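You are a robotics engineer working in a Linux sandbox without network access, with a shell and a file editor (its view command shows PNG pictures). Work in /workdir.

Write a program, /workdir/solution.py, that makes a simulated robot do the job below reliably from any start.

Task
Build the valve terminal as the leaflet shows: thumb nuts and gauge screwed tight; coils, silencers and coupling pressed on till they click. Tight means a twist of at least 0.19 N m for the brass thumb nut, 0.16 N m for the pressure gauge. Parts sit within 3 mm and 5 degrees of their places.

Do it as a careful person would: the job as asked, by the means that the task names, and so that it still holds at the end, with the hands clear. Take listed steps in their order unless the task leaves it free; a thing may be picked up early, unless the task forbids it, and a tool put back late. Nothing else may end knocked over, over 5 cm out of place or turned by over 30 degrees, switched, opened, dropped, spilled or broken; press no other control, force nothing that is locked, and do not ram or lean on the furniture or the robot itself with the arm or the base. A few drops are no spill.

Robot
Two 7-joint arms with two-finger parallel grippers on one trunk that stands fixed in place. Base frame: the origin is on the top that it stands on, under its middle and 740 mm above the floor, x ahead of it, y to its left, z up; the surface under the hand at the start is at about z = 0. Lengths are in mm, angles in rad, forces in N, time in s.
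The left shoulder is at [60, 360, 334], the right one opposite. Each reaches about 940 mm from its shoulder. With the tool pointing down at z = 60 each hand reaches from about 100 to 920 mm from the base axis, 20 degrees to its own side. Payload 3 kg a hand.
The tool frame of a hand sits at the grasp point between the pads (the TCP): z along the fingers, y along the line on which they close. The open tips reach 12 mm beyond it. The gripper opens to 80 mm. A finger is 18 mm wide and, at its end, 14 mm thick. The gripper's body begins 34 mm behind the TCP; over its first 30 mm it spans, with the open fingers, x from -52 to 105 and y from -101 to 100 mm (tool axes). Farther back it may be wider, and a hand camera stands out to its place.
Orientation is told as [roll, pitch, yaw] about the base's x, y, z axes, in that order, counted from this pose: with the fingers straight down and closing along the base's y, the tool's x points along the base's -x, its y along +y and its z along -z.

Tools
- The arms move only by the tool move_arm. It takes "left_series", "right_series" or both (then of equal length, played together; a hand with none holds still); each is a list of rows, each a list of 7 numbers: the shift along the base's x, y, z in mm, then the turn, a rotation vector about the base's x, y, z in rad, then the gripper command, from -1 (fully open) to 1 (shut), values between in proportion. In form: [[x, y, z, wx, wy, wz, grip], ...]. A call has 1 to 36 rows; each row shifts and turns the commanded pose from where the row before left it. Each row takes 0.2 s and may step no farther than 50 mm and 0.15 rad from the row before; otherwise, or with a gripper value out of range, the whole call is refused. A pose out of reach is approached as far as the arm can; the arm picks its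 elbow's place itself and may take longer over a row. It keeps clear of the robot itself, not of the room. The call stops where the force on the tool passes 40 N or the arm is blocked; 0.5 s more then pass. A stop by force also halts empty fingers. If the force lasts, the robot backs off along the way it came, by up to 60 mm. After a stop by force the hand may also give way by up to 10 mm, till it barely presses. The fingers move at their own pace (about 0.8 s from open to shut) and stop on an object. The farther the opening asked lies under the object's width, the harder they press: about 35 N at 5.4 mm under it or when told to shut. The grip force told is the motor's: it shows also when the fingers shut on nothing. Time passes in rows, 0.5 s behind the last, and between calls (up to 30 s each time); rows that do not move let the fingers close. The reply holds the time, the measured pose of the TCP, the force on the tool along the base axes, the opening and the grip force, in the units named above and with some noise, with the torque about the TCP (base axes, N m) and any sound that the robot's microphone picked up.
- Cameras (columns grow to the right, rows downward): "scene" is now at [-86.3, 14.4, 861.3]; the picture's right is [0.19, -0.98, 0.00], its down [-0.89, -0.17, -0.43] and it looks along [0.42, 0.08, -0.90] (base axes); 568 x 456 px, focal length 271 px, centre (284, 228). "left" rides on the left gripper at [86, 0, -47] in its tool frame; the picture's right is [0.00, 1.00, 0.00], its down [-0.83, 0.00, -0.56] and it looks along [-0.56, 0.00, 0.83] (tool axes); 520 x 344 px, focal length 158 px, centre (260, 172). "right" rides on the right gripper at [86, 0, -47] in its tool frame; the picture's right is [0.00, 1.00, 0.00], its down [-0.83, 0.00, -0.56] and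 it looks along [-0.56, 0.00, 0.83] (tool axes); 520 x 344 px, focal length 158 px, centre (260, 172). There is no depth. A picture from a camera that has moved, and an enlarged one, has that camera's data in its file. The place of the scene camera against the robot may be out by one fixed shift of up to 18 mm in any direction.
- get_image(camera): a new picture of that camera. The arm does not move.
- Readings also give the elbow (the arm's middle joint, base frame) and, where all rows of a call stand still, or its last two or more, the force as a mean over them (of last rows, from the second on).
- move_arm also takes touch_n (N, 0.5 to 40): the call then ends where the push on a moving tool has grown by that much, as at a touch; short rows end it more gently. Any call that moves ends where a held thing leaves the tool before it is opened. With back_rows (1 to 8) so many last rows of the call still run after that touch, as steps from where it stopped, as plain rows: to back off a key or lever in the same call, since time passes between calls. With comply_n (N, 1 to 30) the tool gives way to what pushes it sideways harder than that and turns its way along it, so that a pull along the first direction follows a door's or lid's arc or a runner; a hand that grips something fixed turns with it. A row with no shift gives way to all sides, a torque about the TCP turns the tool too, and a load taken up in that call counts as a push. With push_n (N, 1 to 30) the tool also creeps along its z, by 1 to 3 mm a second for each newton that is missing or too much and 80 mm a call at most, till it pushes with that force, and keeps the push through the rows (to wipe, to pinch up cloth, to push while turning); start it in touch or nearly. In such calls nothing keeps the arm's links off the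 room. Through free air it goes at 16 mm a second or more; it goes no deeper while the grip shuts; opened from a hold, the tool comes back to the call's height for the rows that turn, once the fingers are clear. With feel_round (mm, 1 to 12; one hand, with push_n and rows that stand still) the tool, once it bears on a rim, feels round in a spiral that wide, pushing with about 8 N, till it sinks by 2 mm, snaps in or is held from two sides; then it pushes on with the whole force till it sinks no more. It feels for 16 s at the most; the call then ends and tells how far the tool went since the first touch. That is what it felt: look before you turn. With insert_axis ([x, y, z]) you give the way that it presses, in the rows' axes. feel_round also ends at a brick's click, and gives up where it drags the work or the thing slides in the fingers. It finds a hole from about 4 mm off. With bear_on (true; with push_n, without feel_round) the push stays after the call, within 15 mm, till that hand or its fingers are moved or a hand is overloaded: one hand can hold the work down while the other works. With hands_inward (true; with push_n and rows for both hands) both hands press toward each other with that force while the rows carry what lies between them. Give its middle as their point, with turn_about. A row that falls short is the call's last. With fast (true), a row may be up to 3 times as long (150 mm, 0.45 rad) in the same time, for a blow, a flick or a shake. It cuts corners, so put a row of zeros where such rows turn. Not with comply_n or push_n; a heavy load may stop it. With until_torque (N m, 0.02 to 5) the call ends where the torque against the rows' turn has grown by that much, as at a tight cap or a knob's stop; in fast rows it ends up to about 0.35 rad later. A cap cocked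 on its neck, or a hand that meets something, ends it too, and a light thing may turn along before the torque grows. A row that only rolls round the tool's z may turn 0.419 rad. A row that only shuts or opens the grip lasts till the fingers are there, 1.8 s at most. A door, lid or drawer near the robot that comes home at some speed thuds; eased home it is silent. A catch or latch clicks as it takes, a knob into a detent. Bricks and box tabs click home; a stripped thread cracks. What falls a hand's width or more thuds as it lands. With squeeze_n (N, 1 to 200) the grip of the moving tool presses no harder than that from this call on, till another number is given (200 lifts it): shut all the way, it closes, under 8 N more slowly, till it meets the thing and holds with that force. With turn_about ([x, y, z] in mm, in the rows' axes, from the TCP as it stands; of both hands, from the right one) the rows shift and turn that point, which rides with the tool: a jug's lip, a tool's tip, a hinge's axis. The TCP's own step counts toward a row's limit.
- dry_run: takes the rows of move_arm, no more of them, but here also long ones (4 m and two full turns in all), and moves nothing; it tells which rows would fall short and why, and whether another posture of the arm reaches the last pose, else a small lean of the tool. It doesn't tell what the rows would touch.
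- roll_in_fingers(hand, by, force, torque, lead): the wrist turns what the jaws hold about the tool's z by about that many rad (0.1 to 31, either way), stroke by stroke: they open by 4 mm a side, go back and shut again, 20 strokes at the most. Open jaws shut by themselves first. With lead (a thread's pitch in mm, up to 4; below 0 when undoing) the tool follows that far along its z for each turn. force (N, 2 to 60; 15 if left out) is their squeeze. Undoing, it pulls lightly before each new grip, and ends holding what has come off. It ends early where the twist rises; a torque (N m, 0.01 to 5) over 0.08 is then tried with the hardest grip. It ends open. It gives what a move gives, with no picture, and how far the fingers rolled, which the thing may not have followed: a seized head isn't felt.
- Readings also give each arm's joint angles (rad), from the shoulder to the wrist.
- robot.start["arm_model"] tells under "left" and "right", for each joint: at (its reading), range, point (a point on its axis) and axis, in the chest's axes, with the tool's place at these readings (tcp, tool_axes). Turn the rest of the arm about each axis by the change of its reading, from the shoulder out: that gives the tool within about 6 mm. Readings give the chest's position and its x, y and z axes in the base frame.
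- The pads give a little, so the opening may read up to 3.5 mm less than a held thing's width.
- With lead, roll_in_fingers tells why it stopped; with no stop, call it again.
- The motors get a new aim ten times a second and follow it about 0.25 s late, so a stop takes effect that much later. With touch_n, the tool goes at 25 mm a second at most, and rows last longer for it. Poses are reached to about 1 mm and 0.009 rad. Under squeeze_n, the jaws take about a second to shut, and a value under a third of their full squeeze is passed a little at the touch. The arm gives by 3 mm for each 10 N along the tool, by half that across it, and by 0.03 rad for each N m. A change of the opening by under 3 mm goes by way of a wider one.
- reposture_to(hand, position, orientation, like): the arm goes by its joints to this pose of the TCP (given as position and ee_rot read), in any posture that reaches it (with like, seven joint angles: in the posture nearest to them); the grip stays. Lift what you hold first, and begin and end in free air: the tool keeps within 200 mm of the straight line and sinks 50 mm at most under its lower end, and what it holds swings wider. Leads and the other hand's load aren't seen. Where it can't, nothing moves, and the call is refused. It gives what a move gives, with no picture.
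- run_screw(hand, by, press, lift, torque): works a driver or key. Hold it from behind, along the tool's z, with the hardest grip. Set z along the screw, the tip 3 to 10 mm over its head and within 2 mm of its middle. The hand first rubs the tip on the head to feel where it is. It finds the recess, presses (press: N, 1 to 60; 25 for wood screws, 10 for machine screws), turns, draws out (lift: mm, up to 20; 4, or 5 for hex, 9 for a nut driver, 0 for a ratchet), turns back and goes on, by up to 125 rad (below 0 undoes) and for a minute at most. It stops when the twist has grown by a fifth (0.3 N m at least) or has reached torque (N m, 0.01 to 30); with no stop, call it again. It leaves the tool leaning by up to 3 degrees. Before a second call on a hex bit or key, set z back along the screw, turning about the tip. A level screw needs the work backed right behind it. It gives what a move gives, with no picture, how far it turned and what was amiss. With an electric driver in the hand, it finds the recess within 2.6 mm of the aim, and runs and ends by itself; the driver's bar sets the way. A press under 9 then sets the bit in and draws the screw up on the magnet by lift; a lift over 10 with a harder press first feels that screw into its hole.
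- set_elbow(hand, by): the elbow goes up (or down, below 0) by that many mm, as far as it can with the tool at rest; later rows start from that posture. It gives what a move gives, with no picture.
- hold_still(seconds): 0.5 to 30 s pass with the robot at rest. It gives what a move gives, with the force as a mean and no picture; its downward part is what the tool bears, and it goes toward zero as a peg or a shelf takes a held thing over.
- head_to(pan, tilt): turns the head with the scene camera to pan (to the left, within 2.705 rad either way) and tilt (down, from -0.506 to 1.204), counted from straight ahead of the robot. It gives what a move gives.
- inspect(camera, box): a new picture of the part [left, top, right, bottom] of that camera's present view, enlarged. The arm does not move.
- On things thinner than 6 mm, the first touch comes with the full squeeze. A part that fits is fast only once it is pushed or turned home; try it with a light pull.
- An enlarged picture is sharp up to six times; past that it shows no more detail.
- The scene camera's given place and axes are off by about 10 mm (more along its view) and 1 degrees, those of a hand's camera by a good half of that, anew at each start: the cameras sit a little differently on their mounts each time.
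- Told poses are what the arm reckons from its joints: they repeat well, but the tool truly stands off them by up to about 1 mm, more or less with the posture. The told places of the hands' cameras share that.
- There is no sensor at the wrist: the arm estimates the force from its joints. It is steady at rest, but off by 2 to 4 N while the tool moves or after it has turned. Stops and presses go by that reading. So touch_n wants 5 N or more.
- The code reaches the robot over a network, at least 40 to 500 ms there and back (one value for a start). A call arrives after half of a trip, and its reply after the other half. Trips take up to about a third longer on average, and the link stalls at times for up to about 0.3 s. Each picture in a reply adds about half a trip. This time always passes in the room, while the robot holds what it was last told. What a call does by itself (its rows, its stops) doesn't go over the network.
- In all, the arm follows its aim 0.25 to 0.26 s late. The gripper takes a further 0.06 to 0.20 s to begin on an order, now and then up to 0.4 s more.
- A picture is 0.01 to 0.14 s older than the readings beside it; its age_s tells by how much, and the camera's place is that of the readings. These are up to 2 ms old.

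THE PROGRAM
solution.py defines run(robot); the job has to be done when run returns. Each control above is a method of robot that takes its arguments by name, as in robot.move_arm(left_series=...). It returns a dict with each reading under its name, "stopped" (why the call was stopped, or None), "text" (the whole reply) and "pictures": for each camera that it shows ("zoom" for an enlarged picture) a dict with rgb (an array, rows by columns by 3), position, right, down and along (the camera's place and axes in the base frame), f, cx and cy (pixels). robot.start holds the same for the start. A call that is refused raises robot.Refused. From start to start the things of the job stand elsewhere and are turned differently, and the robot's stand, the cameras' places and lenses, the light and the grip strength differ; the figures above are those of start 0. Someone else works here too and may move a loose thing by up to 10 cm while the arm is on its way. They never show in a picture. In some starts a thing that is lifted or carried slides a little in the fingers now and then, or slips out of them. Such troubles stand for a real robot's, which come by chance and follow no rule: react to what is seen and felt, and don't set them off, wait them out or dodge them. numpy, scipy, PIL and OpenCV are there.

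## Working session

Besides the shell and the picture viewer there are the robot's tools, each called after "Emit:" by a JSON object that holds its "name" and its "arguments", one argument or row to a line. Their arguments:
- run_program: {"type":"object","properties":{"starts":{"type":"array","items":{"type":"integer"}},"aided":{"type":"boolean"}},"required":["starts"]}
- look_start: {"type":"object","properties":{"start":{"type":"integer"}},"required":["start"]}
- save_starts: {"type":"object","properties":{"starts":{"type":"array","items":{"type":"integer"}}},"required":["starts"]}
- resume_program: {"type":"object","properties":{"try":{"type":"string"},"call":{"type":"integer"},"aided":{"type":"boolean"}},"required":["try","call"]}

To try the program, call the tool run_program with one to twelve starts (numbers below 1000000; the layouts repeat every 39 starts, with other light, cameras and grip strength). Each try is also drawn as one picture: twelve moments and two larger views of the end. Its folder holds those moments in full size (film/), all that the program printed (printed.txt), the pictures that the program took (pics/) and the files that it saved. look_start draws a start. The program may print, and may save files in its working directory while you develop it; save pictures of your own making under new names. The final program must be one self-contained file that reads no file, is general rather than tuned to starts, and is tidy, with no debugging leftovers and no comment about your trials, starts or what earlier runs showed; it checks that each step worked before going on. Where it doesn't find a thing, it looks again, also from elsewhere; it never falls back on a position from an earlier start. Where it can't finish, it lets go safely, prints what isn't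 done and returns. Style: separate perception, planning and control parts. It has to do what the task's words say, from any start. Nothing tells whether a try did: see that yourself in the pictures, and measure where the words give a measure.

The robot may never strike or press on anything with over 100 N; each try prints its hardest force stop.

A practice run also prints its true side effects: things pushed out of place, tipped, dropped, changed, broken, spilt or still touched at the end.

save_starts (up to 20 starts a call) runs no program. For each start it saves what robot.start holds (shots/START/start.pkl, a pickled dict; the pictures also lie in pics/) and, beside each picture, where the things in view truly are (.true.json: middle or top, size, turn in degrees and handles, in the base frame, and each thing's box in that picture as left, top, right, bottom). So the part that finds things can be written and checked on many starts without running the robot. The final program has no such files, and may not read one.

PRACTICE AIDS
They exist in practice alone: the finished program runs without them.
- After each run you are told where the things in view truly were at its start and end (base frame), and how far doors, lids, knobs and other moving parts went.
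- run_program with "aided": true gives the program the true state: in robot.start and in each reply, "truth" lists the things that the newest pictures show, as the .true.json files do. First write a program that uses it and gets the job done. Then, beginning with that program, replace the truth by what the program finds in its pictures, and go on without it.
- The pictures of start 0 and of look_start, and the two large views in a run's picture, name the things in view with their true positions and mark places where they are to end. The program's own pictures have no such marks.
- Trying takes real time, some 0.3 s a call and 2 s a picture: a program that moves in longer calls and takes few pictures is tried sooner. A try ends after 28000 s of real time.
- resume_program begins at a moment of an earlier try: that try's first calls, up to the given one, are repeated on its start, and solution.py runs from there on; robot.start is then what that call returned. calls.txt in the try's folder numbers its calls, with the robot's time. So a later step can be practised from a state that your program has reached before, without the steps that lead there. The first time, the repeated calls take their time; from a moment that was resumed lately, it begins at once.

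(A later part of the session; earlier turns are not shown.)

View /workdir/runs/042_start172/film.png

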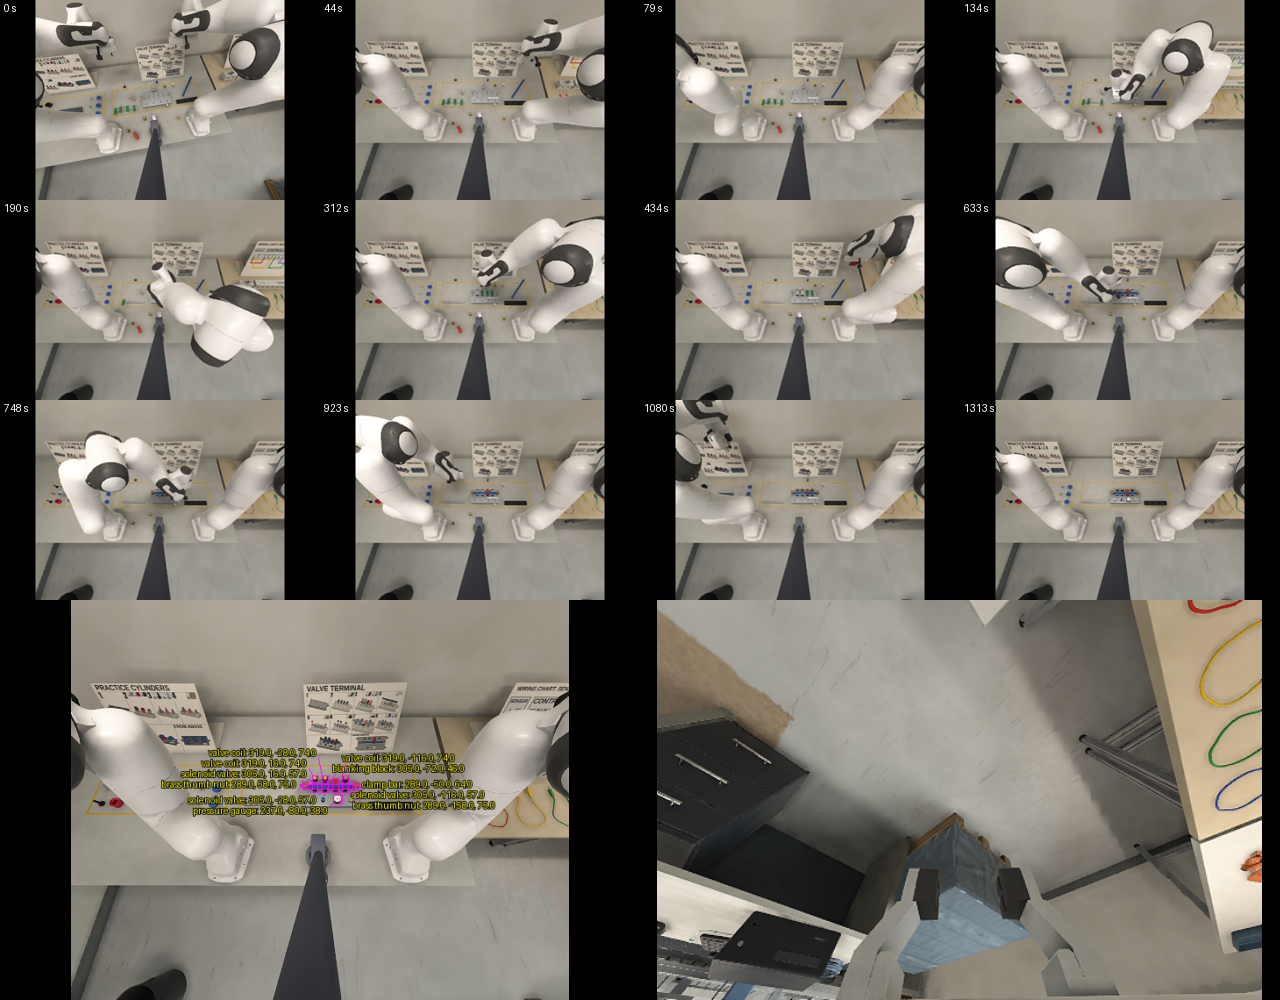

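```bash
cd /workdir && wc -l src/*.py && grep -n "def \|^class " src/d_planning.py
```

```text
   179 src/a_geometry.py
   165 src/b_things.py
   552 src/c_perception.py
   702 src/d_planning.py
   223 src/e_control.py
   419 src/f_job.py
  2240 total
28:def agenda():
39:def tool_pose(position, heading, lean=0.0):
44:def heading_of(tool):
48:def about(axis, angles):
59:def rod(start, end, radius):
73:def trunk_gap(points, radii=0.0):
80:def elbow_height(joints):
85:def awkwardness(joints):
96:class Kinematics:
99:    def __init__(self, side):
103:    def frames(self, joints):
110:    def chain(self, joints):
117:    def balls(self, joints):
125:    def screens(self, joints):
135:    def elbow_room(self, joints):
143:    def postures(self, tool):
169:    def strain(self, tool):
175:    def solve(self, joints, goal):
195:    def trace(self, joints, tools, load, then=()):
221:    def arrivals(self, joints, goal, then, load):
234:    def polar(self, tool):
239:    def place(self, radius, azimuth, z):
246:class Room:
249:    def __init__(self, things):
252:    def near(self, point, radius, above=-1.0):
257:    def gap(self, solids, frame):
264:    def clearance(self, tool, opening, load=None):
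278:    def is_free(self, tools, opening, load, margin=8.0):
282:def extent(load):
287:def lowest(tool, load):
291:def lifted(tool, load=None, height=CLEAR_HEIGHT):
296:def through(start, tools, step=45.0):
301:def route(arm, start, goal, turn, bulge=0.0, rise=0.0, turning=(0, 1)):
321:def routes(arm, joints, start, goal, then, room, opening, load):
334:def joint_route(arm, start, end, room, opening, load):
345:    def is_free(joints):
356:    def steps(a, b, size):
359:    def joined(a, b):
363:    def nearest(tree, joints):
383:def drawn_in(arm, tool, radius):
396:def as_held(thing, tool):
404:def squared(load):
411:def skew(load):
416:def pinches(thing):
429:def grasps(thing, leans=(0,), dodges=((0, 0),)):
458:def visit(room, tool, width, plays):
471:def seatings(room, seat, grasp):
481:def restings(grasp, rest):
498:def lookouts(arm, point, heading, room):
513:def blind_spot(unseen, manifold):
524:def calibration_poses(arm, manifold):
539:class Planner:
548:    def __init__(self, bench):
552:    def room(self, without=None):
555:    def misgiving(self, side, tool):
560:    def is_urgent(self, thing):
572:    def attainable(self, side, tool):
581:    def effort(self, side, each):
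585:    def easiest(self, side, visits):
596:    def seating(self, side, step, grasp):
599:    def stroke(self, step, busy):
618:    def clearings(self, side):
633:    def righting(self, side, room, thing):
640:    def resting(self, side, grasp):
653:    def picks(self, things, leans, dodges, busy):
665:    def plan(self, step, things, busy):
685:    def drag(self, things):
```

```bash
cd /workdir && cat src/d_planning.py
```

```text
# ======================================================================================================================
# Planning
# ======================================================================================================================

SIDES = {"right": -1, "left": 1}
SHOULDERS = {side: np.array([60.0, 360 * sign, 334]) for side, sign in SIDES.items()}
JOINT_LOW = np.array([-2.862, -1.728, -2.862, 0.47, -2.862, -0.576, -3.648])
JOINT_HIGH = np.array([2.862, 1.728, 2.862, 3.0, 2.862, 3.124, 2.077])
# Out at the side and back, where an arm is least in the way of the other one and of the scene camera.
PARKED = np.array([-2.6, -0.3, 0.3, 2.4, 0.1, 1.04, -0.06])
UPPER_ARM, FOREARM, WRIST = np.array([82.5, 0, 316]), np.array([-82.5, 0, 384]), np.array([-88.0, 0, 207])
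# Balls that fill the links of the right arm: the joint in whose frame each is given, its middle and its radius.
LINK_BALLS = np.array(
    [(0, 0, y, z, 56) for y, z in ((0, -150), (-15, -110), (-40, -65), (-74, 0), (-20, 0))]
    + [(1, 0, y, z, 56) for y, z in ((20, 0), (74, 0), (40, 65), (15, 110), (0, 150), (0, 195), (0, 235))]
    + [(2, 40, 25, 275, 56), (2, 82, 55, 316, 57), (3, 0, -55, 0, 57), (3, 0, 0, 0, 55), (3, -42, -25, 42, 56)]
    + [(4, 0, *ball) for ball in ((0, -300, 56), (0, -260, 56), (0, -215, 56), (45, -175, 42), (80, -125, 28),
                                  (88, -85, 28), (90, -45, 34), (84, 0, 45), (45, 0, 45))]
    + [(5, 0, -8, 0, 50), (5, -45, 0, 0, 48)] + [(5, -88, 0, z, 45) for z in (-36, 0, 45, 85)], float)
PILLARS = (((60, -360), 74), ((60, 360), 74), ((0, 0), 50))  # where the arms' columns and the mast stand; their radii
BERTH, GRAZE = 23.0, 3.0  # the distance that the robot keeps between its own parts, and how much of it it may give up
CLEAR_HEIGHT = 102.0  # above everything on the manifold and round it
TURNINGS = ((0, 1), (0.4, 1), (0, 0.6))  # the shares of a way during which the tool may turn
RANDOM = np.random.default_rng(0)
PUT_ON, RUN_DOWN, TIGHTEN = "put on", "run down", "tighten"


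def agenda():
    """The work in its order. One nut alone would lever the bar up, so it is tightened only when both are down."""
    first_nut, second_nut = (step for step in STEPS if step.part is NUT)
    for step in STEPS:
        yield PUT_ON, step
        if step is first_nut:
            yield RUN_DOWN, step
        elif step.part.thread:
            yield from ((TIGHTEN, each) for each in ((step, first_nut, step) if step is second_nut else (step,)))


def tool_pose(position, heading, lean=0.0):
    """The tool pointing down, its camera looking toward the heading; with a lean its body goes that way."""
    return pose(position, (0, 0, heading)) @ pose(turn=(0, lean + PI, 0))


def heading_of(tool):
    return bearing(tool[:3, 1]) - PI / 2


def about(axis, angles):
    """Rotation matrices about y (axis 1) or z (axis 2)."""
    first, second = (axis + 1) % 3, (axis + 2) % 3
    matrix = np.zeros((*np.shape(angles), 3, 3))
    matrix[..., axis, axis] = 1
    matrix[..., first, first] = matrix[..., second, second] = np.cos(angles)
    matrix[..., second, first] = np.sin(angles)
    matrix[..., first, second] = -matrix[..., second, first]
    return matrix


def rod(start, end, radius):
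    """A cylinder between two points, as solids and their pose."""
    way = unit(end - start)
    turn = unit(np.cross((0, 0, 1), way) + 1e-7) * angle_between(way, (0, 0, 1))
    return [cylinder(radius, (0, norm(end - start)))], pose(start, turn)


# The fixed parts of the robot, with the berth that it keeps from them.
MAST = [rod(np.zeros(3), np.array([-160.0, 0, 835]), 18 + BERTH),
        ([cylinder(50, (0, 88)), box((-110, 70), (-28, 28), (88, 108))], pose())]
COLUMNS = [([cylinder(80 + BERTH, (0, 160)), cylinder(56 + BERTH, (0, 410)), box((-177, 0), (-93, 93), (0, 123))],
            pose(shoulder * (1, 1, 0))) for shoulder in SHOULDERS.values()]


def trunk_gap(points, radii=0.0):
    """How much nearer some points, or balls round them, may come to the fixed parts of the robot."""
    if np.min(points[:, 0] - radii) > 200:
        return np.inf
    return min((gaps(solids, carried(inv(frame), points)) - radii).min() for solids, frame in MAST + COLUMNS)


def elbow_height(joints):
    """How far the elbow is over the shoulder."""
    return np.cos(joints[..., 1]) * UPPER_ARM[2] - np.sin(joints[..., 1]) * np.cos(joints[..., 2]) * UPPER_ARM[0]


def awkwardness(joints):
    """It grows as joints near their stops, as the arm twists, as the elbow drops, and as the arm stretches."""
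    return (2 * np.maximum(0.5 - np.minimum(joints - JOINT_LOW, JOINT_HIGH - joints), 0).sum(-1)
            + np.abs(joints) @ (0.05, 0, 0.2, 0, 0.5, 0, 0.1) + np.maximum(150 - elbow_height(joints), 0) / 60
            + 3 * np.maximum(1.2 - joints[..., 3], 0))


# Poses of the tool along a way, and the joint angles at each.
Trace = namedtuple("Trace", "tools postures")


class Kinematics:
    """The links of one arm. The left one is the right one's mirror image."""

    def __init__(self, side):
        self.side, self.shoulder = side, SHOULDERS[side]
        self.mirror = np.diag([1.0, -SIDES[side], 1])

    def frames(self, joints):
        """The axes of each joint's frame, which are mirrored in the left arm, and their origins."""
        turns = self.mirror @ list(itertools.accumulate(map(about, (2, 1) * 4, joints), np.matmul))
        elbow = self.shoulder + turns[2] @ UPPER_ARM
        wrist = elbow + turns[3] @ FOREARM
        return turns, np.array([self.shoulder] * 3 + [elbow, wrist, wrist, wrist + turns[5] @ WRIST])

    def chain(self, joints):
        """The tool's pose, and a point on each joint's axis and that axis."""
        turns, points = self.frames(joints)
        tool = pose(points[6])
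        tool[:3, :3] = turns[6] @ self.mirror
        return tool, points, turns[range(7), :, (2, 1, 2, 1, 2, 1, 2)] * self.mirror[1, 1]

    def balls(self, joints):
        """The balls that fill the links, and then points all over the gripper: middle and radius of each."""
        turns, points = self.frames(joints)
        joint = LINK_BALLS[:, 0].astype(int)
        links = points[joint] + np.einsum("nij,nj->ni", turns[joint], LINK_BALLS[:, 1:4])
        gripper = points[6] + GRIPPER_POINTS @ turns[6].T
        return np.c_[links, LINK_BALLS[:, 4]], np.c_[gripper, np.zeros(len(gripper))]

    def screens(self, joints):
        """The links as they stand in a camera's way."""
        tool, points, axes = self.chain(joints)
        shoulder, elbow, wrist = points[2:5]
        foot = shoulder * (1, 1, 0)
        return [rod(foot, shoulder, 76), ([box((-160, 25), (-92, 92), (0, 12))], pose(foot)),
                rod(shoulder - 135 * axes[1], shoulder + 135 * axes[1], 66), rod(shoulder, elbow, 90),
                rod(elbow - 115 * axes[3], elbow + 115 * axes[3], 66), rod(elbow, wrist, 95),
                rod(wrist, carried(tool, (0, 0, -207)), 70)]

    def elbow_room(self, joints):
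        """How much nearer the arm may come to the trunk, to the other arm when that is parked, and to itself."""
        links, gripper = self.balls(joints)
        outer = np.vstack([links[14:], gripper])
        pairs = (outer, PARKED_BESIDE[self.side]), (outer[7:], links[:12]), (gripper, links[12:24])
        return min(trunk_gap(outer[:, :3], outer[:, 3]),
                   *((cdist(a[:, :3], b[:, :3]) - a[:, 3:] - b[:, 3]).min() - BERTH for a, b in pairs))

    def postures(self, tool):
        """Joint angles that give a pose, and how awkward each posture is; the easiest first."""
        last = np.arange(JOINT_LOW[6], JOINT_HIGH[6], 0.04)
        hand = self.mirror @ tool[:3, :3] @ self.mirror @ about(2, -last)
        wrist = self.mirror @ (tool[:3, 3] - self.shoulder) - hand @ WRIST
        upper, fore = norm(UPPER_ARM), norm(FOREARM)
        bends = np.arctan2(UPPER_ARM[0], UPPER_ARM[2]) - np.arctan2(FOREARM[0], FOREARM[2])
        found = []
        with np.errstate(invalid="ignore"):
            q4 = np.arccos((np.sum(wrist ** 2, 1) - upper ** 2 - fore ** 2) / (2 * upper * fore)) + bends
            in_forearm, in_hand = FOREARM + about(1, -q4) @ UPPER_ARM, np.einsum("nij,ni->nj", hand, wrist)
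            spread = np.arccos(in_forearm[:, 2] / np.hypot(in_hand[:, 0], in_hand[:, 2]))
            for wrist_sign in (1, -1):
                q6 = wrapped(wrist_sign * spread - np.arctan2(in_hand[:, 0], in_hand[:, 2]))
                q5 = wrapped(bearing(in_forearm.T) - bearing(np.einsum("nij,nj->in", about(1, q6), in_hand)))
                arm = hand @ about(1, -q6) @ about(2, -q5) @ about(1, -q4)
                for sign in (1, -1):
                    found.append(np.c_[bearing(sign * arm[:, :, 2].T), sign * np.arccos(arm[:, 2, 2]),
                                       np.arctan2(sign * arm[:, 2, 1], -sign * arm[:, 2, 0]), q4, q5, q6, last]
                                 [wrist[:, 2] > -200])
            joints = np.vstack(found)
            joints = joints[(np.minimum(joints - JOINT_LOW, JOINT_HIGH - joints).min(1) > 0.08)
                            & (elbow_height(joints) > -40)]
        costs = awkwardness(joints)
        return joints[np.argsort(costs)], np.sort(costs)

    def strain(self, tool):
        """How awkward the easiest posture is at a pose, and how near that lies to either arm's column."""
        crowding = max(320 - norm(tool[:2, 3] - self.shoulder[:2] * (1, -1)), 0) / 40
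        cramping = 2 * ramp(self.polar(tool)[0], 350, 320)
        return min(self.postures(raised(tool, 20) if cramping else tool)[1], default=np.inf) + crowding + cramping

    def solve(self, joints, goal):
        """The posture that gives a pose with the least motion of the joints. None if the arm falls short."""
        low, high = JOINT_LOW + 0.02, JOINT_HIGH - 0.02
        before = np.inf
        for _ in range(30):
            tool, points, axes = self.chain(joints)
            shift, turn = difference(tool, goal)
            miss = np.r_[shift / 300, turn]
            if norm(miss) < 0.005:
                return joints
            if norm(miss) > 0.97 * before:
                break
            before = norm(miss)
            slopes, free = np.vstack([np.cross(axes, tool[:3, 3] - points).T / 300, axes.T]), np.ones(7, bool)
            for _ in range(2):
                step = (slopes * free).T @ np.linalg.solve(slopes * free @ slopes.T + 1e-3 * np.eye(6), miss)
                free &= ((joints > low) | (step > 0)) & ((joints < high) | (step < 0))
            joints = np.clip(joints + step / max(1, np.abs(step).max() / 0.15), low, high)
        return None

    def trace(self, joints, tools, load, then=()):
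        """The poses as the arm can follow them, and go straight on through those that come then. None if it can't.

        Near its column the elbow and the wrist come to their stops. The tool is leaned as far as it takes to spare
        them, without hanging lower for it, except at the poses that come then.
        """
        stages, lean, traced = [(tool, 0.6) for tool in tools], 0.0, Trace([], [])
        least = min(self.elbow_room(joints) - 1, -GRAZE)
        for start, end in zip([tools[-1], *then], then):
            stages += [(tool, 0.6) for tool in between(start, end)[:-1]] + [(end, 0)]
        for tool, give in stages:
            axis, spare = self.chain(joints)[2][5], 0.09 if give else 0.04
            for lean in np.arange(max(lean - 0.12, 0), give, 0.06) if give else (0,):
                goal = lifted(moved(tool, turn=lean * axis), load, lowest(tool, load)) if lean else tool
                found = self.solve(joints, goal)
                if found is not None and min(JOINT_HIGH[3] - found[3], found[5] - JOINT_LOW[5]) > spare:
                    break
            else:
                return None
            if self.elbow_room(found) < least:
                return None
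            joints = found
            traced.tools.append(goal)
            traced.postures.append(joints)
        return traced

    def arrivals(self, joints, goal, then, load):
        """Unlike postures at the goal from which the arm gets on through the poses that come then, the best first."""
        first, tried = (then or [goal])[0], []
        postures, costs = self.postures(first)
        postures = postures[np.argsort(costs + 0.1 * norm(postures - joints, axis=1))]
        elbow_room = functools.cache(lambda k: self.elbow_room(postures[k]))
        for least, (k, posture) in itertools.product((14, 2, 1 - GRAZE), enumerate(postures)):
            if all(norm(posture - other) > 0.7 for other in tried) and elbow_room(k) > least:
                tried.append(posture)
                upward = self.trace(posture, between(first, goal, 30), load)
                if upward and self.trace(upward.postures[-1], upward.tools[-1:], load, then):
                    yield upward.postures[-1]

    def polar(self, tool):
        """Radius and bearing of the tool about the arm's column."""
        offset = tool[:2, 3] - self.shoulder[:2]
        return norm(offset), bearing(offset)

    def place(self, radius, azimuth, z):
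        return self.shoulder * (1, 1, 0) + radius * level(azimuth) + (0, 0, z)


PARKED_BESIDE = {side: Kinematics(other).balls(PARKED)[0][:17] for side, other in itertools.permutations(SIDES)}


class Room:
    """What the hand has to keep clear of: the table, the robot's pillars and the given things."""

    def __init__(self, things):
        self.points = np.vstack([thing.points() for thing in things] + [np.zeros((0, 3))])

    def near(self, point, radius, above=-1.0):
        room = Room([])
        room.points = self.points[(norm(self.points[:, :2] - point[:2], axis=1) < radius) & (self.points[:, 2] > above)]
        return room

    def gap(self, solids, frame):
        """The distance of solids from the things, counted up to 30 mm."""
        points = carried(inv(frame), self.points)
        low = np.min([solid.middle - solid.half for solid in solids], 0) - 30
        high = np.max([solid.middle + solid.half for solid in solids], 0) + 30
        return gaps(solids, points[((points > low) & (points < high)).all(1)]).min(initial=30.0)

    def clearance(self, tool, opening, load=None):
        """The distance of the hand, and of the load that it holds, from the things.

        It is below zero also where they are in the table or too near the robot.
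        """
        body, tips = carried(tool, HAND_POINTS), carried(tool, finger_corners(opening))
        if min(body[:, 2].min() - 1, tips[:, 2].min()) < 0.7:
            return -1.0
        clearance, spare = self.gap(HAND_BODY + fingers(opening), tool), trunk_gap(np.vstack([body, tips]))
        if load:
            clearance = min(clearance, self.gap(load.kind.solids, tool @ load.pose))
            spare = min(spare, trunk_gap(carried(tool, load.points()[::7])) + BERTH / 2)
        return min(clearance, spare / 2 + 5) if spare > -GRAZE else -1.0

    def is_free(self, tools, opening, load, margin=8.0):
< truncated lines 279-451 >
...des else np.cos(lean)) * level(heading_of(tool)))
            if (long_sides or not twist) and gaps(HAND_BODY, carried(inv(tool), thing.points())).min() > 3:
                cost += 30 * abs(lean) / np.ptp(part.zone) + 20 * abs(roll) + 12 * abs(twist) + abs(shift)
                span = (width + 18 * abs(np.sin(twist))) / np.cos(twist)
                yield Grasp(moved(tool, turn=(0, 0, twist)), span, width, as_held(thing, tool), cost)


def visit(room, tool, width, plays):
    """How the hand best stands at a pose, with one of the given plays between each pad and the thing."""
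    best = Visit(np.inf, tool, width)
    for play in plays:
        clearance = room.clearance(tool, width + 2 * play)
        cost = max(10 - clearance, 0) ** 2 / 8 + (plays[0] - play) / 3
        if clearance > 1.0 and cost < best.cost:
            best = Visit(cost, tool, width + 2 * play)
        if clearance > 10:
            break
    return best


def seatings(room, seat, grasp):
    """The ways in which the hand can stand with its load on the seat, or on the beginning of its thread."""
    part, slant = grasp.load.kind, skew(grasp.load)
    if slant > (1.1 if part.clicks or part.thread else 0.3):
        return []
    room = room.near(seat[:3, 3], 300, above=MANIFOLD_TOP + 1 if slant < 0.15 or part is PLATE else -1.0)
    return [visit(room, raised(seat, part.thread) @ spin(angle) @ inv(grasp.load.pose), grasp.width, (7, 4, 2.5))
            for angle in np.arange(0, 2 * PI - 0.01, part.period or PI / 8)]


def restings(grasp, rest):
    """Poses of the tool, over the origin, in which it sets its load down in a way of resting, or all but does."""
    load, hand = grasp.load, np.vstack([HAND_POINTS, finger_corners(grasp.width)])
    for twist in (0, PI)[:1 if load.kind.period > PI else 2]:
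        exact = rest @ spin(twist) @ inv(load.pose)
        lean = np.arctan2(exact[2, 0], -exact[2, 2])
        if abs(exact[2, 1]) > 0.1:
            continue
        for short in (0, 0.07, 0.14, 0.21):
            tool = exact @ pose(turn=(0, -np.sign(lean) * short, 0))
            tool = raised(tool, 0.3 - carried(tool, load.points())[:, 2].min())
            lift = max(1 - carried(tool, hand)[:, 2].min(), 3 - carried(tool, HAND_POINTS)[:, 2].min(), 0)
            if lift < 3:
                yield moved(tool, (*-carried(tool, load.middle)[:2], lift))
                break


def lookouts(arm, point, heading, room):
    """Poses from which the hand's camera looks at a point on the table, the handiest first."""
    options = []
    for way, (back, height) in itertools.product(np.arange(12) * PI / 6, ((20, 150), (110, 170), (200, 220))):
        tool = tool_pose((*(point - back * level(way))[:2], height), way)
        cost = arm.strain(tool) + 0.5 * abs(wrapped(way - heading)) + back / 70
        eye = carried(tool, (86, 0, -47))
        sight = eye + np.linspace(0, 0.8, 12)[:, None] * (point - eye)
        if cost < np.inf and all(norm(sight[:, :2] - place, axis=1).min() > radius + 10 for place, radius in PILLARS):
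            options.append((cost, tool))
    for cost, tool in sorted(options, key=lambda option: option[0]):
        if room.is_free([tool], 80, None, margin=20):
            yield cost, tool


def blind_spot(unseen, manifold):
    """The middle of the largest patch among the unseen spots on which a part could stand. None if there is none."""
    for place, radius in PILLARS:
        unseen = unseen[norm(unseen[:, :2] - place, axis=1) > radius + 15]
    if not len(unseen):
        return None
    company = KDTree(unseen).query_ball_point(unseen, 100, return_length=True)
    best = np.argmax(company * np.exp(-norm((unseen - manifold[:3, 3]) / (250, 450, 1), axis=1) ** 2))
    return unseen[best] if company[best] > 2 else None


def calibration_poses(arm, manifold):
    """Poses that differ in place, height and heading, and in which the hand's camera sees the manifold."""
    radius, azimuth = arm.polar(manifold)
    middle = arm.place(np.clip(radius, 350, 640), azimuth, 0)
    return [tool_pose(middle + carried(spin(azimuth), offset), azimuth + turn)
            for offset, turn in (((0, 70, 210), -0.3), ((20, 50, 130), -0.9), ((-10, 0, 125), 0),
                                 ((20, -50, 130), 0.9), ((0, -70, 210), 0.3))]


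# A way to get a thing: with which arm, how the hand stands for it, and either its grasp or by how much it is dragged.
Plan = namedtuple("Plan", "cost side thing pick grasp drag", defaults=[None] * 5)
# A way to turn a part on its seat: with which arm, from which pose of the tool, with which opening, by which angle.
Stroke = namedtuple("Stroke", "cost side tool opening angle")


class Planner:
    """Chooses how things are taken and left. It shuns the poses at which something has gone wrong before."""

    LEANS = (0.3, -0.3, 0.6, -0.52, 0.78, 0.88, 0.98, 1.05)
    DODGES = ((0.25, 0), (-0.25, 0), (0.45, 0), (-0.45, 0), (0, 6), (0, -6))
    DETOUR = 9.0  # the cost of setting a thing down and taking it anew
    # Leans and dodges that are tried in turn, and the cost under which a plan is good enough to try no more.
    CHOICES = (((0,), [(0, 0)], DETOUR), (LEANS, [(0, 0)], 2.5 * DETOUR), ((0, *LEANS), DODGES, np.inf))

    def __init__(self, bench):
        self.bench, self.setbacks, self.detours, self.reach = bench, [], [], {}
        self.arms = {side: Kinematics(side) for side in bench.frames}

    def room(self, without=None):
        return Room([thing for thing in self.bench.things() if thing is not without])

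    def misgiving(self, side, tool):
        offsets = [difference(other, tool) for each, other in self.setbacks if each == side]
        turns = np.array([norm(turn) for shift, turn in offsets if norm(shift) < 20])
        return len(turns) + 2 * np.sum(turns < 0.45) ** 2 + 2 * np.sum(turns < 0.04)

    def is_urgent(self, thing):
        """Whether a part lies on the manifold, or where the growing terminal would later keep the hand from it."""
        if thing.middle[2] > MANIFOLD_TOP + 1:
            return True
        last = max(step.number for step in STEPS if step.part is thing.kind)
        terminal = [Thing(step.part, self.bench.frame @ step.seat) for step in STEPS[:last]]
        failures = sum(norm(tool[:2, 3] - thing.middle[:2]) < 30 for _, tool in self.setbacks)
        if last <= len(self.bench.seated) or failures > 4 or distance(thing.points()[::9], terminal) > 120:
            return False
        room = Room(self.bench.fixed + terminal).near(thing.middle, 320)
        return all(visit(room, each.tool, each.width, (5,)).cost > 5 for each in grasps(thing))

    def attainable(self, side, tool):
        """Whether an arm can come down to a pose from above, which near the robot is not a matter of course."""
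        if all(norm(tool[:2, 3] - place) > radius + 275 for place, radius in PILLARS):
            return True
        key = (side, *np.round(tool[:3, 3] / 8), *np.round(tool[:3, 2], 1), *np.round(2 * tool[:2, 1]))
        if key not in self.reach:
            self.reach[key] = any(map(len, self.arms[side].arrivals(PARKED, lifted(tool), [tool], None)))
        return self.reach[key]

    def effort(self, side, each):
        """The cost of a visit for one arm."""
        return each.cost + (each.cost < np.inf and self.arms[side].strain(each.tool) + self.misgiving(side, each.tool))

    def easiest(self, side, visits):
        """The visit that suits an arm best, with the arm's effort as its cost."""
        best = Visit(np.inf, None, None)
        for each in sorted(visits, key=lambda each: each.cost):
            if each.cost >= best.cost:
                break
            cost = self.effort(side, each)
            if cost < best.cost and self.attainable(side, each.tool):
                best = each._replace(cost=cost)
        return best

    def seating(self, side, step, grasp):
        return self.easiest(side, seatings(self.room(), self.bench.seat(step, side), grasp))

    def stroke(self, step, busy):
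        """The best way to turn the part of a step about its thread. None if there is none."""
        part, strokes, notch = step.part, [], PI / 16
        room = Room([Thing(thing.kind, raised(thing.pose, 4 * (thing in self.bench.loose)))
                     for thing in self.bench.things() if thing is not self.bench.on_seat(step)])
        for (side, arm), play in itertools.product(self.arms.items(), (4, 2.5)):
            place, opening = carried(self.bench.seat(step, side), (0, 0, part.holds[0][1])), part.widths[1] + 2 * play
            near, tools = room.near(place, 300, MANIFOLD_TOP + 1), [tool_pose(place, k * notch) for k in range(32)]
            barred = np.array([k * notch for k, tool in enumerate(tools) if near.clearance(tool, opening) < 1.5])
            for middle in tools:
                for joints, strain in itertools.islice(zip(*arm.postures(middle)), 1):
                    free = np.abs(wrapped(barred - heading_of(middle))).min(initial=PI) - notch
                    half = min(free, joints[6] - JOINT_LOW[6] - 0.4, JOINT_HIGH[6] - joints[6] - 0.4, 2.2)
                    if half > 0.15:
                        start = moved(middle, turn=(0, 0, half))
                        cost = strain + part.thread / half - play / 3 + (side != busy) + self.misgiving(side, start)
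                        strokes.append(Stroke(cost, side, start, opening, 2 * half))
        return min(strokes, key=lambda stroke: stroke.cost, default=None)

    def clearings(self, side):
        """Free places that suit this arm and the one nearest to the manifold, after a detour both; the best first."""
        outward = np.abs(carried(inv(self.bench.frame), self.bench.spots) - WORK_AREA.middle) - WORK_AREA.half
        spots = self.bench.spots[self.bench.seen & (outward[:, :2].max(1) < -110)]
        others = np.vstack([self.room().points[::3], self.bench.spots[~self.bench.seen]])
        costs = np.maximum(110 - KDTree(others[:, :2]).query(spots[:, :2])[0], 0) / 12
        for each in self.arms if self.detours else (side, next(iter(self.arms))):
            costs += np.maximum(np.abs(norm(spots[:, :2] - SHOULDERS[each][:2], axis=1) - 480) - 100, 0) / 50
        costs += np.maximum(170 - spots[:, 0], 0) / 10
        chosen = []
        for spot in spots[np.argsort(costs)[:150]]:
            if all(norm(spot - other) > 60 for other in chosen):
                chosen.append(spot)
        return chosen[:4]

    def righting(self, side, room, thing):
        """The cost of leaving a thing other than upright: it tips over, or has to be taken again from its top."""
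        rest = thing.settled()
        tool = tool_pose((*rest.middle[:2], 30), bearing(rest.pose[:3, 2]), 1.0)
        return (25 * abs(rest.tilt() - thing.tilt()) + 6 * rest.tilt()
                + (rest.tilt() > 1.2 and min(self.effort(side, visit(room, tool, 56, (9,))), 10)))

    def resting(self, side, grasp):
        """How the hand best sets its load down in a free place, as nearly upright as it can."""
        room, part, visits = self.room(), grasp.load.kind, []
        ways = [tool for rest in part.rests for tool in restings(grasp, rest)]
        for spot in self.clearings(side):
            near = room.near(spot, 300)
            for tool, angle in itertools.product(ways, np.arange(8) * PI / 4):
                each = visit(near, pose(spot, (0, 0, angle)) @ tool, grasp.width, (8,))
                if each.cost < np.inf:
                    left = Thing(part, each.tool @ grasp.load.pose)
                    visits.append(each._replace(cost=each.cost + self.righting(side, near, left)))
        return self.easiest(side, visits)

    def picks(self, things, leans, dodges, busy):
        """The ways to take up one of the things, the cheapest first. Changing from the busy arm costs something."""
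        plans = []
        for thing in things:
            room = self.room(without=thing).near(thing.middle, 320)
            for grasp in grasps(thing, leans, dodges):
                pick = visit(room, grasp.tool, grasp.span, (9, 5, 2.5))
                cost = 3 * (1 - thing.match) + grasp.cost
                plans += [Plan(cost + self.effort(side, pick) + 1.5 * (side != busy), side, thing, pick, grasp)
                          for side in self.arms]
        return sorted(plans, key=lambda plan: plan.cost)

    def plan(self, step, things, busy):
        """The best way to take up one of the things: to seat it, else to set it down better. None if there is none."""
        best, endings, detour = Plan(np.inf), {}, self.DETOUR * (1 + self.detours.count(step.part))
        for leans, dodges, enough in self.CHOICES:
            for plan in self.picks(things, leans, dodges, busy):
                if plan.cost >= best.cost:
                    break
                if not self.attainable(plan.side, plan.pick.tool):
                    continue
                key = (plan.side, plan.thing.kind, *np.round(plan.grasp.load.pose.ravel(), 1))
                if key not in endings:
                    cost = self.seating(plan.side, step, plan.grasp).cost if plan.thing.kind is step.part else np.inf
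                    endings[key] = cost if cost < np.inf else detour + self.resting(plan.side, plan.grasp).cost
                cost = plan.cost + endings[key] + 3 * skew(plan.grasp.load)
                if cost < best.cost:
                    best = plan._replace(cost=cost)
            if best.cost < enough:
                break
        return best if best.thing else None

    def drag(self, things):
        """The best way to drag a flat thing under the fingertips to where it can be taken. None if there is none."""
        plans = []
        for thing, side in itertools.product([thing for thing in things if thing.kind in (BAR, PLATE)], (-1, 1)):
            room, part = self.room(without=thing).near(thing.middle, 400), thing.kind
            tool = tool_pose(thing.middle + (0, 0, part.size[2] / 2 + TIP), bearing(thing.pose[:3, 0]) + side * PI / 2)
            pick, margin = Visit(0, tool, min(part.size[0] - 30, 40)), min(room.gap(part.solids, thing.pose), 5) - 0.5
            for way in map(level, np.arange(12) * PI / 6):
                for length in range(0, 130, 8):
                    there = Thing(part, moved(thing.pose, length * way))
                    if room.gap(part.solids, there.pose) < margin or room.clearance(moved(tool, length * way),
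                                                                                    pick.opening) < 1.5:
                        break
                    cost = length / 30 + min(visit(room, each.tool, each.width, (9, 5)).cost + each.cost
                                             for each in grasps(there))
                    plans += [Plan(cost + self.effort(side, pick), side, thing, pick, drag=length * way)
                              for side in self.arms if cost < np.inf]
        return min([plan for plan in plans if plan.cost < np.inf], key=lambda plan: plan.cost, default=None)
```

```bash
cd /workdir && sed -n 278,455p src/d_planning.py
```

```text
    def is_free(self, tools, opening, load, margin=8.0):
        return all(self.near(tool[:3, 3], 330, 60).clearance(tool, opening, load) > margin for tool in tools)


def extent(load):
    """Points all over the open hand and its load, in the tool's frame."""
    return np.vstack([HAND_POINTS, OPEN_FINGERS] + ([load.points()] if load else []))


def lowest(tool, load):
    return carried(tool, extent(load))[:, 2].min()


def lifted(tool, load=None, height=CLEAR_HEIGHT):
    """The pose straight above at which the hand and its load hang no lower than a height."""
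    return raised(tool, max(height - lowest(tool, load), 0))


def through(start, tools, step=45.0):
    """Closely spaced poses on the straight ways from the start through some poses."""
    return [each for a, b in zip([start, *tools], tools) for each in between(a, b, step)]


def route(arm, start, goal, turn, bulge=0.0, rise=0.0, turning=(0, 1)):
    """Poses that swing round the arm's column from start to goal while the tool turns about the vertical.

    The way bulges outward and rises by so much in its middle; the tool turns during the given share of it.
    """
    (first, begin), (last, end) = arm.polar(start), arm.polar(goal)
    leaning = difference(start, moved(goal, turn=(0, 0, -turn)))[1]
    length = np.hypot((end - begin) * max(first, last), last - first) + abs(goal[2, 3] - start[2, 3])
    count = int(max((length + 3 * abs(bulge) + 3 * rise) / 45,
                    (abs(turn) + norm(leaning)) / 0.14 / (turning[1] - turning[0]))) + 1
    tools = []
    for share in np.arange(1, count + 1) / count:
        hump, turned = min(3 * share, 1, 3 - 3 * share), ramp(share, *turning)
        tool = spin(turn * turned) @ pose(turn=leaning * turned) @ start
        tool[:3, 3] = arm.place(first + (last - first) * share + bulge * hump, begin + (end - begin) * share,
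                                start[2, 3] + (goal[2, 3] - start[2, 3]) * share + rise * hump)
        tools.append(tool)
    return tools


def routes(arm, joints, start, goal, then, room, opening, load):
    """Free ways to the goal that the arm can follow from its posture, each with the way on through what comes then."""
    shortest, tolerable = wrapped(heading_of(goal) - heading_of(start)), arm.strain(goal) + 2
    for turn in (shortest, shortest - np.copysign(2 * PI, shortest)):
        ways = (route(arm, start, goal, turn, bulge, rise, turning)
                for rise in (0, 130) for bulge in (0, -70, 70, -150, 150) for turning in TURNINGS)
        for tools in itertools.islice((way for way in ways if room.is_free(way[:-1], opening, load)), 4):
            traced = arm.trace(joints, tools, load, then)
            if traced and awkwardness(traced.postures[len(tools) - 1]) < tolerable and room.is_free(
                    [leaned for tool, leaned in zip(tools[:-1], traced.tools) if leaned is not tool], opening, load, 4):
                yield traced.tools[:len(tools)], traced.tools[len(tools):]


def joint_route(arm, start, end, room, opening, load):
    """Postures through which the joints can go evenly from one posture to another. None if no free way is found.

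    Branches are grown at random from both ends until two of them can be joined.
    """
    ends = [arm.chain(joints)[0] for joints in (start, end)]
    floor = min(70, *(lowest(tool, load) - 1 for tool in ends))
    margin = np.clip(min(room.clearance(tool, opening, load) for tool in ends) - 2, 0, 12)
    least = min(10, *(arm.elbow_room(joints) - 1 for joints in (start, end)))
    reach, tall = max(560, *(arm.polar(tool)[0] + 30 for tool in ends)), room.near(arm.shoulder, 1000, 100)

    def is_free(joints):
        tool, (_, _, shoulder, elbow, wrist, _, _), _ = arm.chain(joints)
        if (lowest(tool, load) < floor or arm.polar(tool)[0] > reach or tool[2, 3] > 650
                or min(elbow[2], wrist[2]) < 150):
            return False
        solids, frame = rod(shoulder, elbow, 70)
        return (gaps(solids, carried(inv(frame) @ tool, extent(load))).min() > 0
                and arm.elbow_room(joints) > least
                and room.near(tool[:3, 3], 330, floor - 15).clearance(tool, opening, load) > margin
                and tall.gap(*rod(elbow, wrist, 70)) > 0)

    def steps(a, b, size):
        return list(np.linspace(a, b, int(np.abs(b - a).max() / size) + 2)[1:])

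    def joined(a, b):
        postures = steps(a, b, 0.06 if floor == 70 else 0.015)
        return all(map(is_free, postures[::-5] + postures))

    def nearest(tree, joints):
        return min(tree, key=lambda branch: norm(branch[-1] - joints))

    trees = [[start]], [[end]]
    for attempt in range(400):
        target = RANDOM.uniform(JOINT_LOW + 0.15, JOINT_HIGH - 0.15) if attempt else start
        branch = nearest(trees[attempt % 2], target)
        tip = branch[-1] + unit(target - branch[-1]) * RANDOM.uniform(0.2, 1)
        if joined(branch[-1], tip):
            trees[attempt % 2].append(branch + [tip])
            first, second = (nearest(tree, tip) for tree in trees)
            if joined(first[-1], second[-1]):
                way, rest = [start], first[1:] + second[::-1]
                while rest:
                    skip = next(k for k in reversed(range(len(rest))) if k == 0 or joined(way[-1], rest[k]))
                    way, rest = way + steps(way[-1], rest[skip], 1.0), rest[skip + 1:]
                return way[1:]
    return None


def drawn_in(arm, tool, radius):
    """The tool shifted toward the arm's column till it is within a radius of it."""
    present, azimuth = arm.polar(tool)
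    return moved(tool, min(radius - present, 0) * level(azimuth))


# A way to hold a thing: the tool's pose, the width that the fingers have to span and the one that they close to, the
# thing in the tool's frame, and its cost.
Grasp = namedtuple("Grasp", "tool span width load cost")
# A pose of the tool at which it takes or leaves a thing, the opening of the fingers there, and the cost of both.
Visit = namedtuple("Visit", "cost tool opening")


def as_held(thing, tool):
    """The thing in the tool's frame. A round thing's own turn tells nothing, so it is laid square to the tool."""
    frame = inv(tool) @ thing.pose
    if thing.kind.period == 0:
        frame = frame @ spin(bearing(frame[0 if abs(frame[1, 2]) > 0.7 else 1, :2]) - PI / 2)
    return Thing(thing.kind, frame, thing.match)


def squared(load):
    """The load as the closing pads leave it: midway between them, and square to them."""
    across = max((sign * load.pose[:3, axis] for axis in range(3) for sign in (-1, 1)), key=lambda way: way[1])
    frame = moved(load.pose, turn=np.cross(across, (0, 1, 0)), about=(0, 0, 0))
    return Thing(load.kind, moved(frame, (0, -carried(frame, load.kind.middle)[1], 0)), load.match)


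def skew(load):
    """The angle by which the tool leans against the axis of its load."""
    return angle_between(load.pose[:3, 2], (0, 0, -1))


def pinches(thing):
    """Where the pads can close on a thing: on which point, along which bearing, and to which width."""
    part = thing.kind
    core, axis = carried(thing.pose, (0, 0, np.mean(part.zone))), thing.pose[:3, 2]
    if part.period:
        return [(core, bearing(thing.pose[:3, k]), width) for k, width in part.widths.items()
                if abs(thing.pose[2, k]) < 0.5]
    if abs(axis[2]) > 0.99:
        return [(core, way, part.widths[1]) for way in np.arange(12) * PI / 12]
    by_its_ends = [(thing.middle, bearing(axis), part.size[2])] if abs(axis[2]) < 0.15 else []
    return [(core, bearing(axis) + PI / 2, part.widths[1])] + by_its_ends


def grasps(thing, leans=(0,), dodges=((0, 0),)):
    """Ways to take a thing with the tool leaning by the given angles. The pads close level, or nearly so.

    A dodge is a twist, with which the pads close askew to long sides and turn them square, and a shift off the middle.
    """
    part, upright = thing.kind, thing.tilt() < 0.3
    floor = max(thing.points()[:, 2].min(), 0)
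    top = carried(thing.pose, [(0, 0, z) for z in part.zone])[:, 2].max() + (8 if part.period and not upright else 0)
    rolls = (0,) if upright or part.period else (0, 0.2, -0.2)
    for (core, way, width), side, lean, roll in itertools.product(pinches(thing), (-1, 1), leans, rolls):
        tool = moved(tool_pose(core, way + side * PI / 2, lean), turn=roll * thing.pose[:3, 2])
        if upright and lean == 0:
            tools = [(1.2 * rank, moved(tool, carried(thing.pose, (0, 0, hold)) - core) @ pose((along, 0, 0)))
                     for rank, (along, hold) in enumerate(part.holds)]
        else:
            tool = moved(tool, -(3 if lean < 0.8 else 6) * tool[:3, 2])
            tip = carried(tool, finger_corners(width + 10))[:, 2].min()
            least = max(floor + 1.2 - tip, 2.5 - carried(tool, HAND_POINTS)[:, 2].min(), 0)
            tools = [(max(tip + lift + 7 - top, 0) + (lift - least) / 3, raised(tool, lift))
                     for lift in (least, least + 6) if tip + lift < top - 2.5 - (lift - least)]
        long_sides = part.period and width < 30
        for (cost, tool), (twist, shift) in itertools.product(tools, dodges):
            tool = moved(tool, shift * (3 if long_sides else np.cos(lean)) * level(heading_of(tool)))
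            if (long_sides or not twist) and gaps(HAND_BODY, carried(inv(tool), thing.points())).min() > 3:
                cost += 30 * abs(lean) / np.ptp(part.zone) + 20 * abs(roll) + 12 * abs(twist) + abs(shift)
                span = (width + 18 * abs(np.sin(twist))) / np.cos(twist)
                yield Grasp(moved(tool, turn=(0, 0, twist)), span, width, as_held(thing, tool), cost)
```

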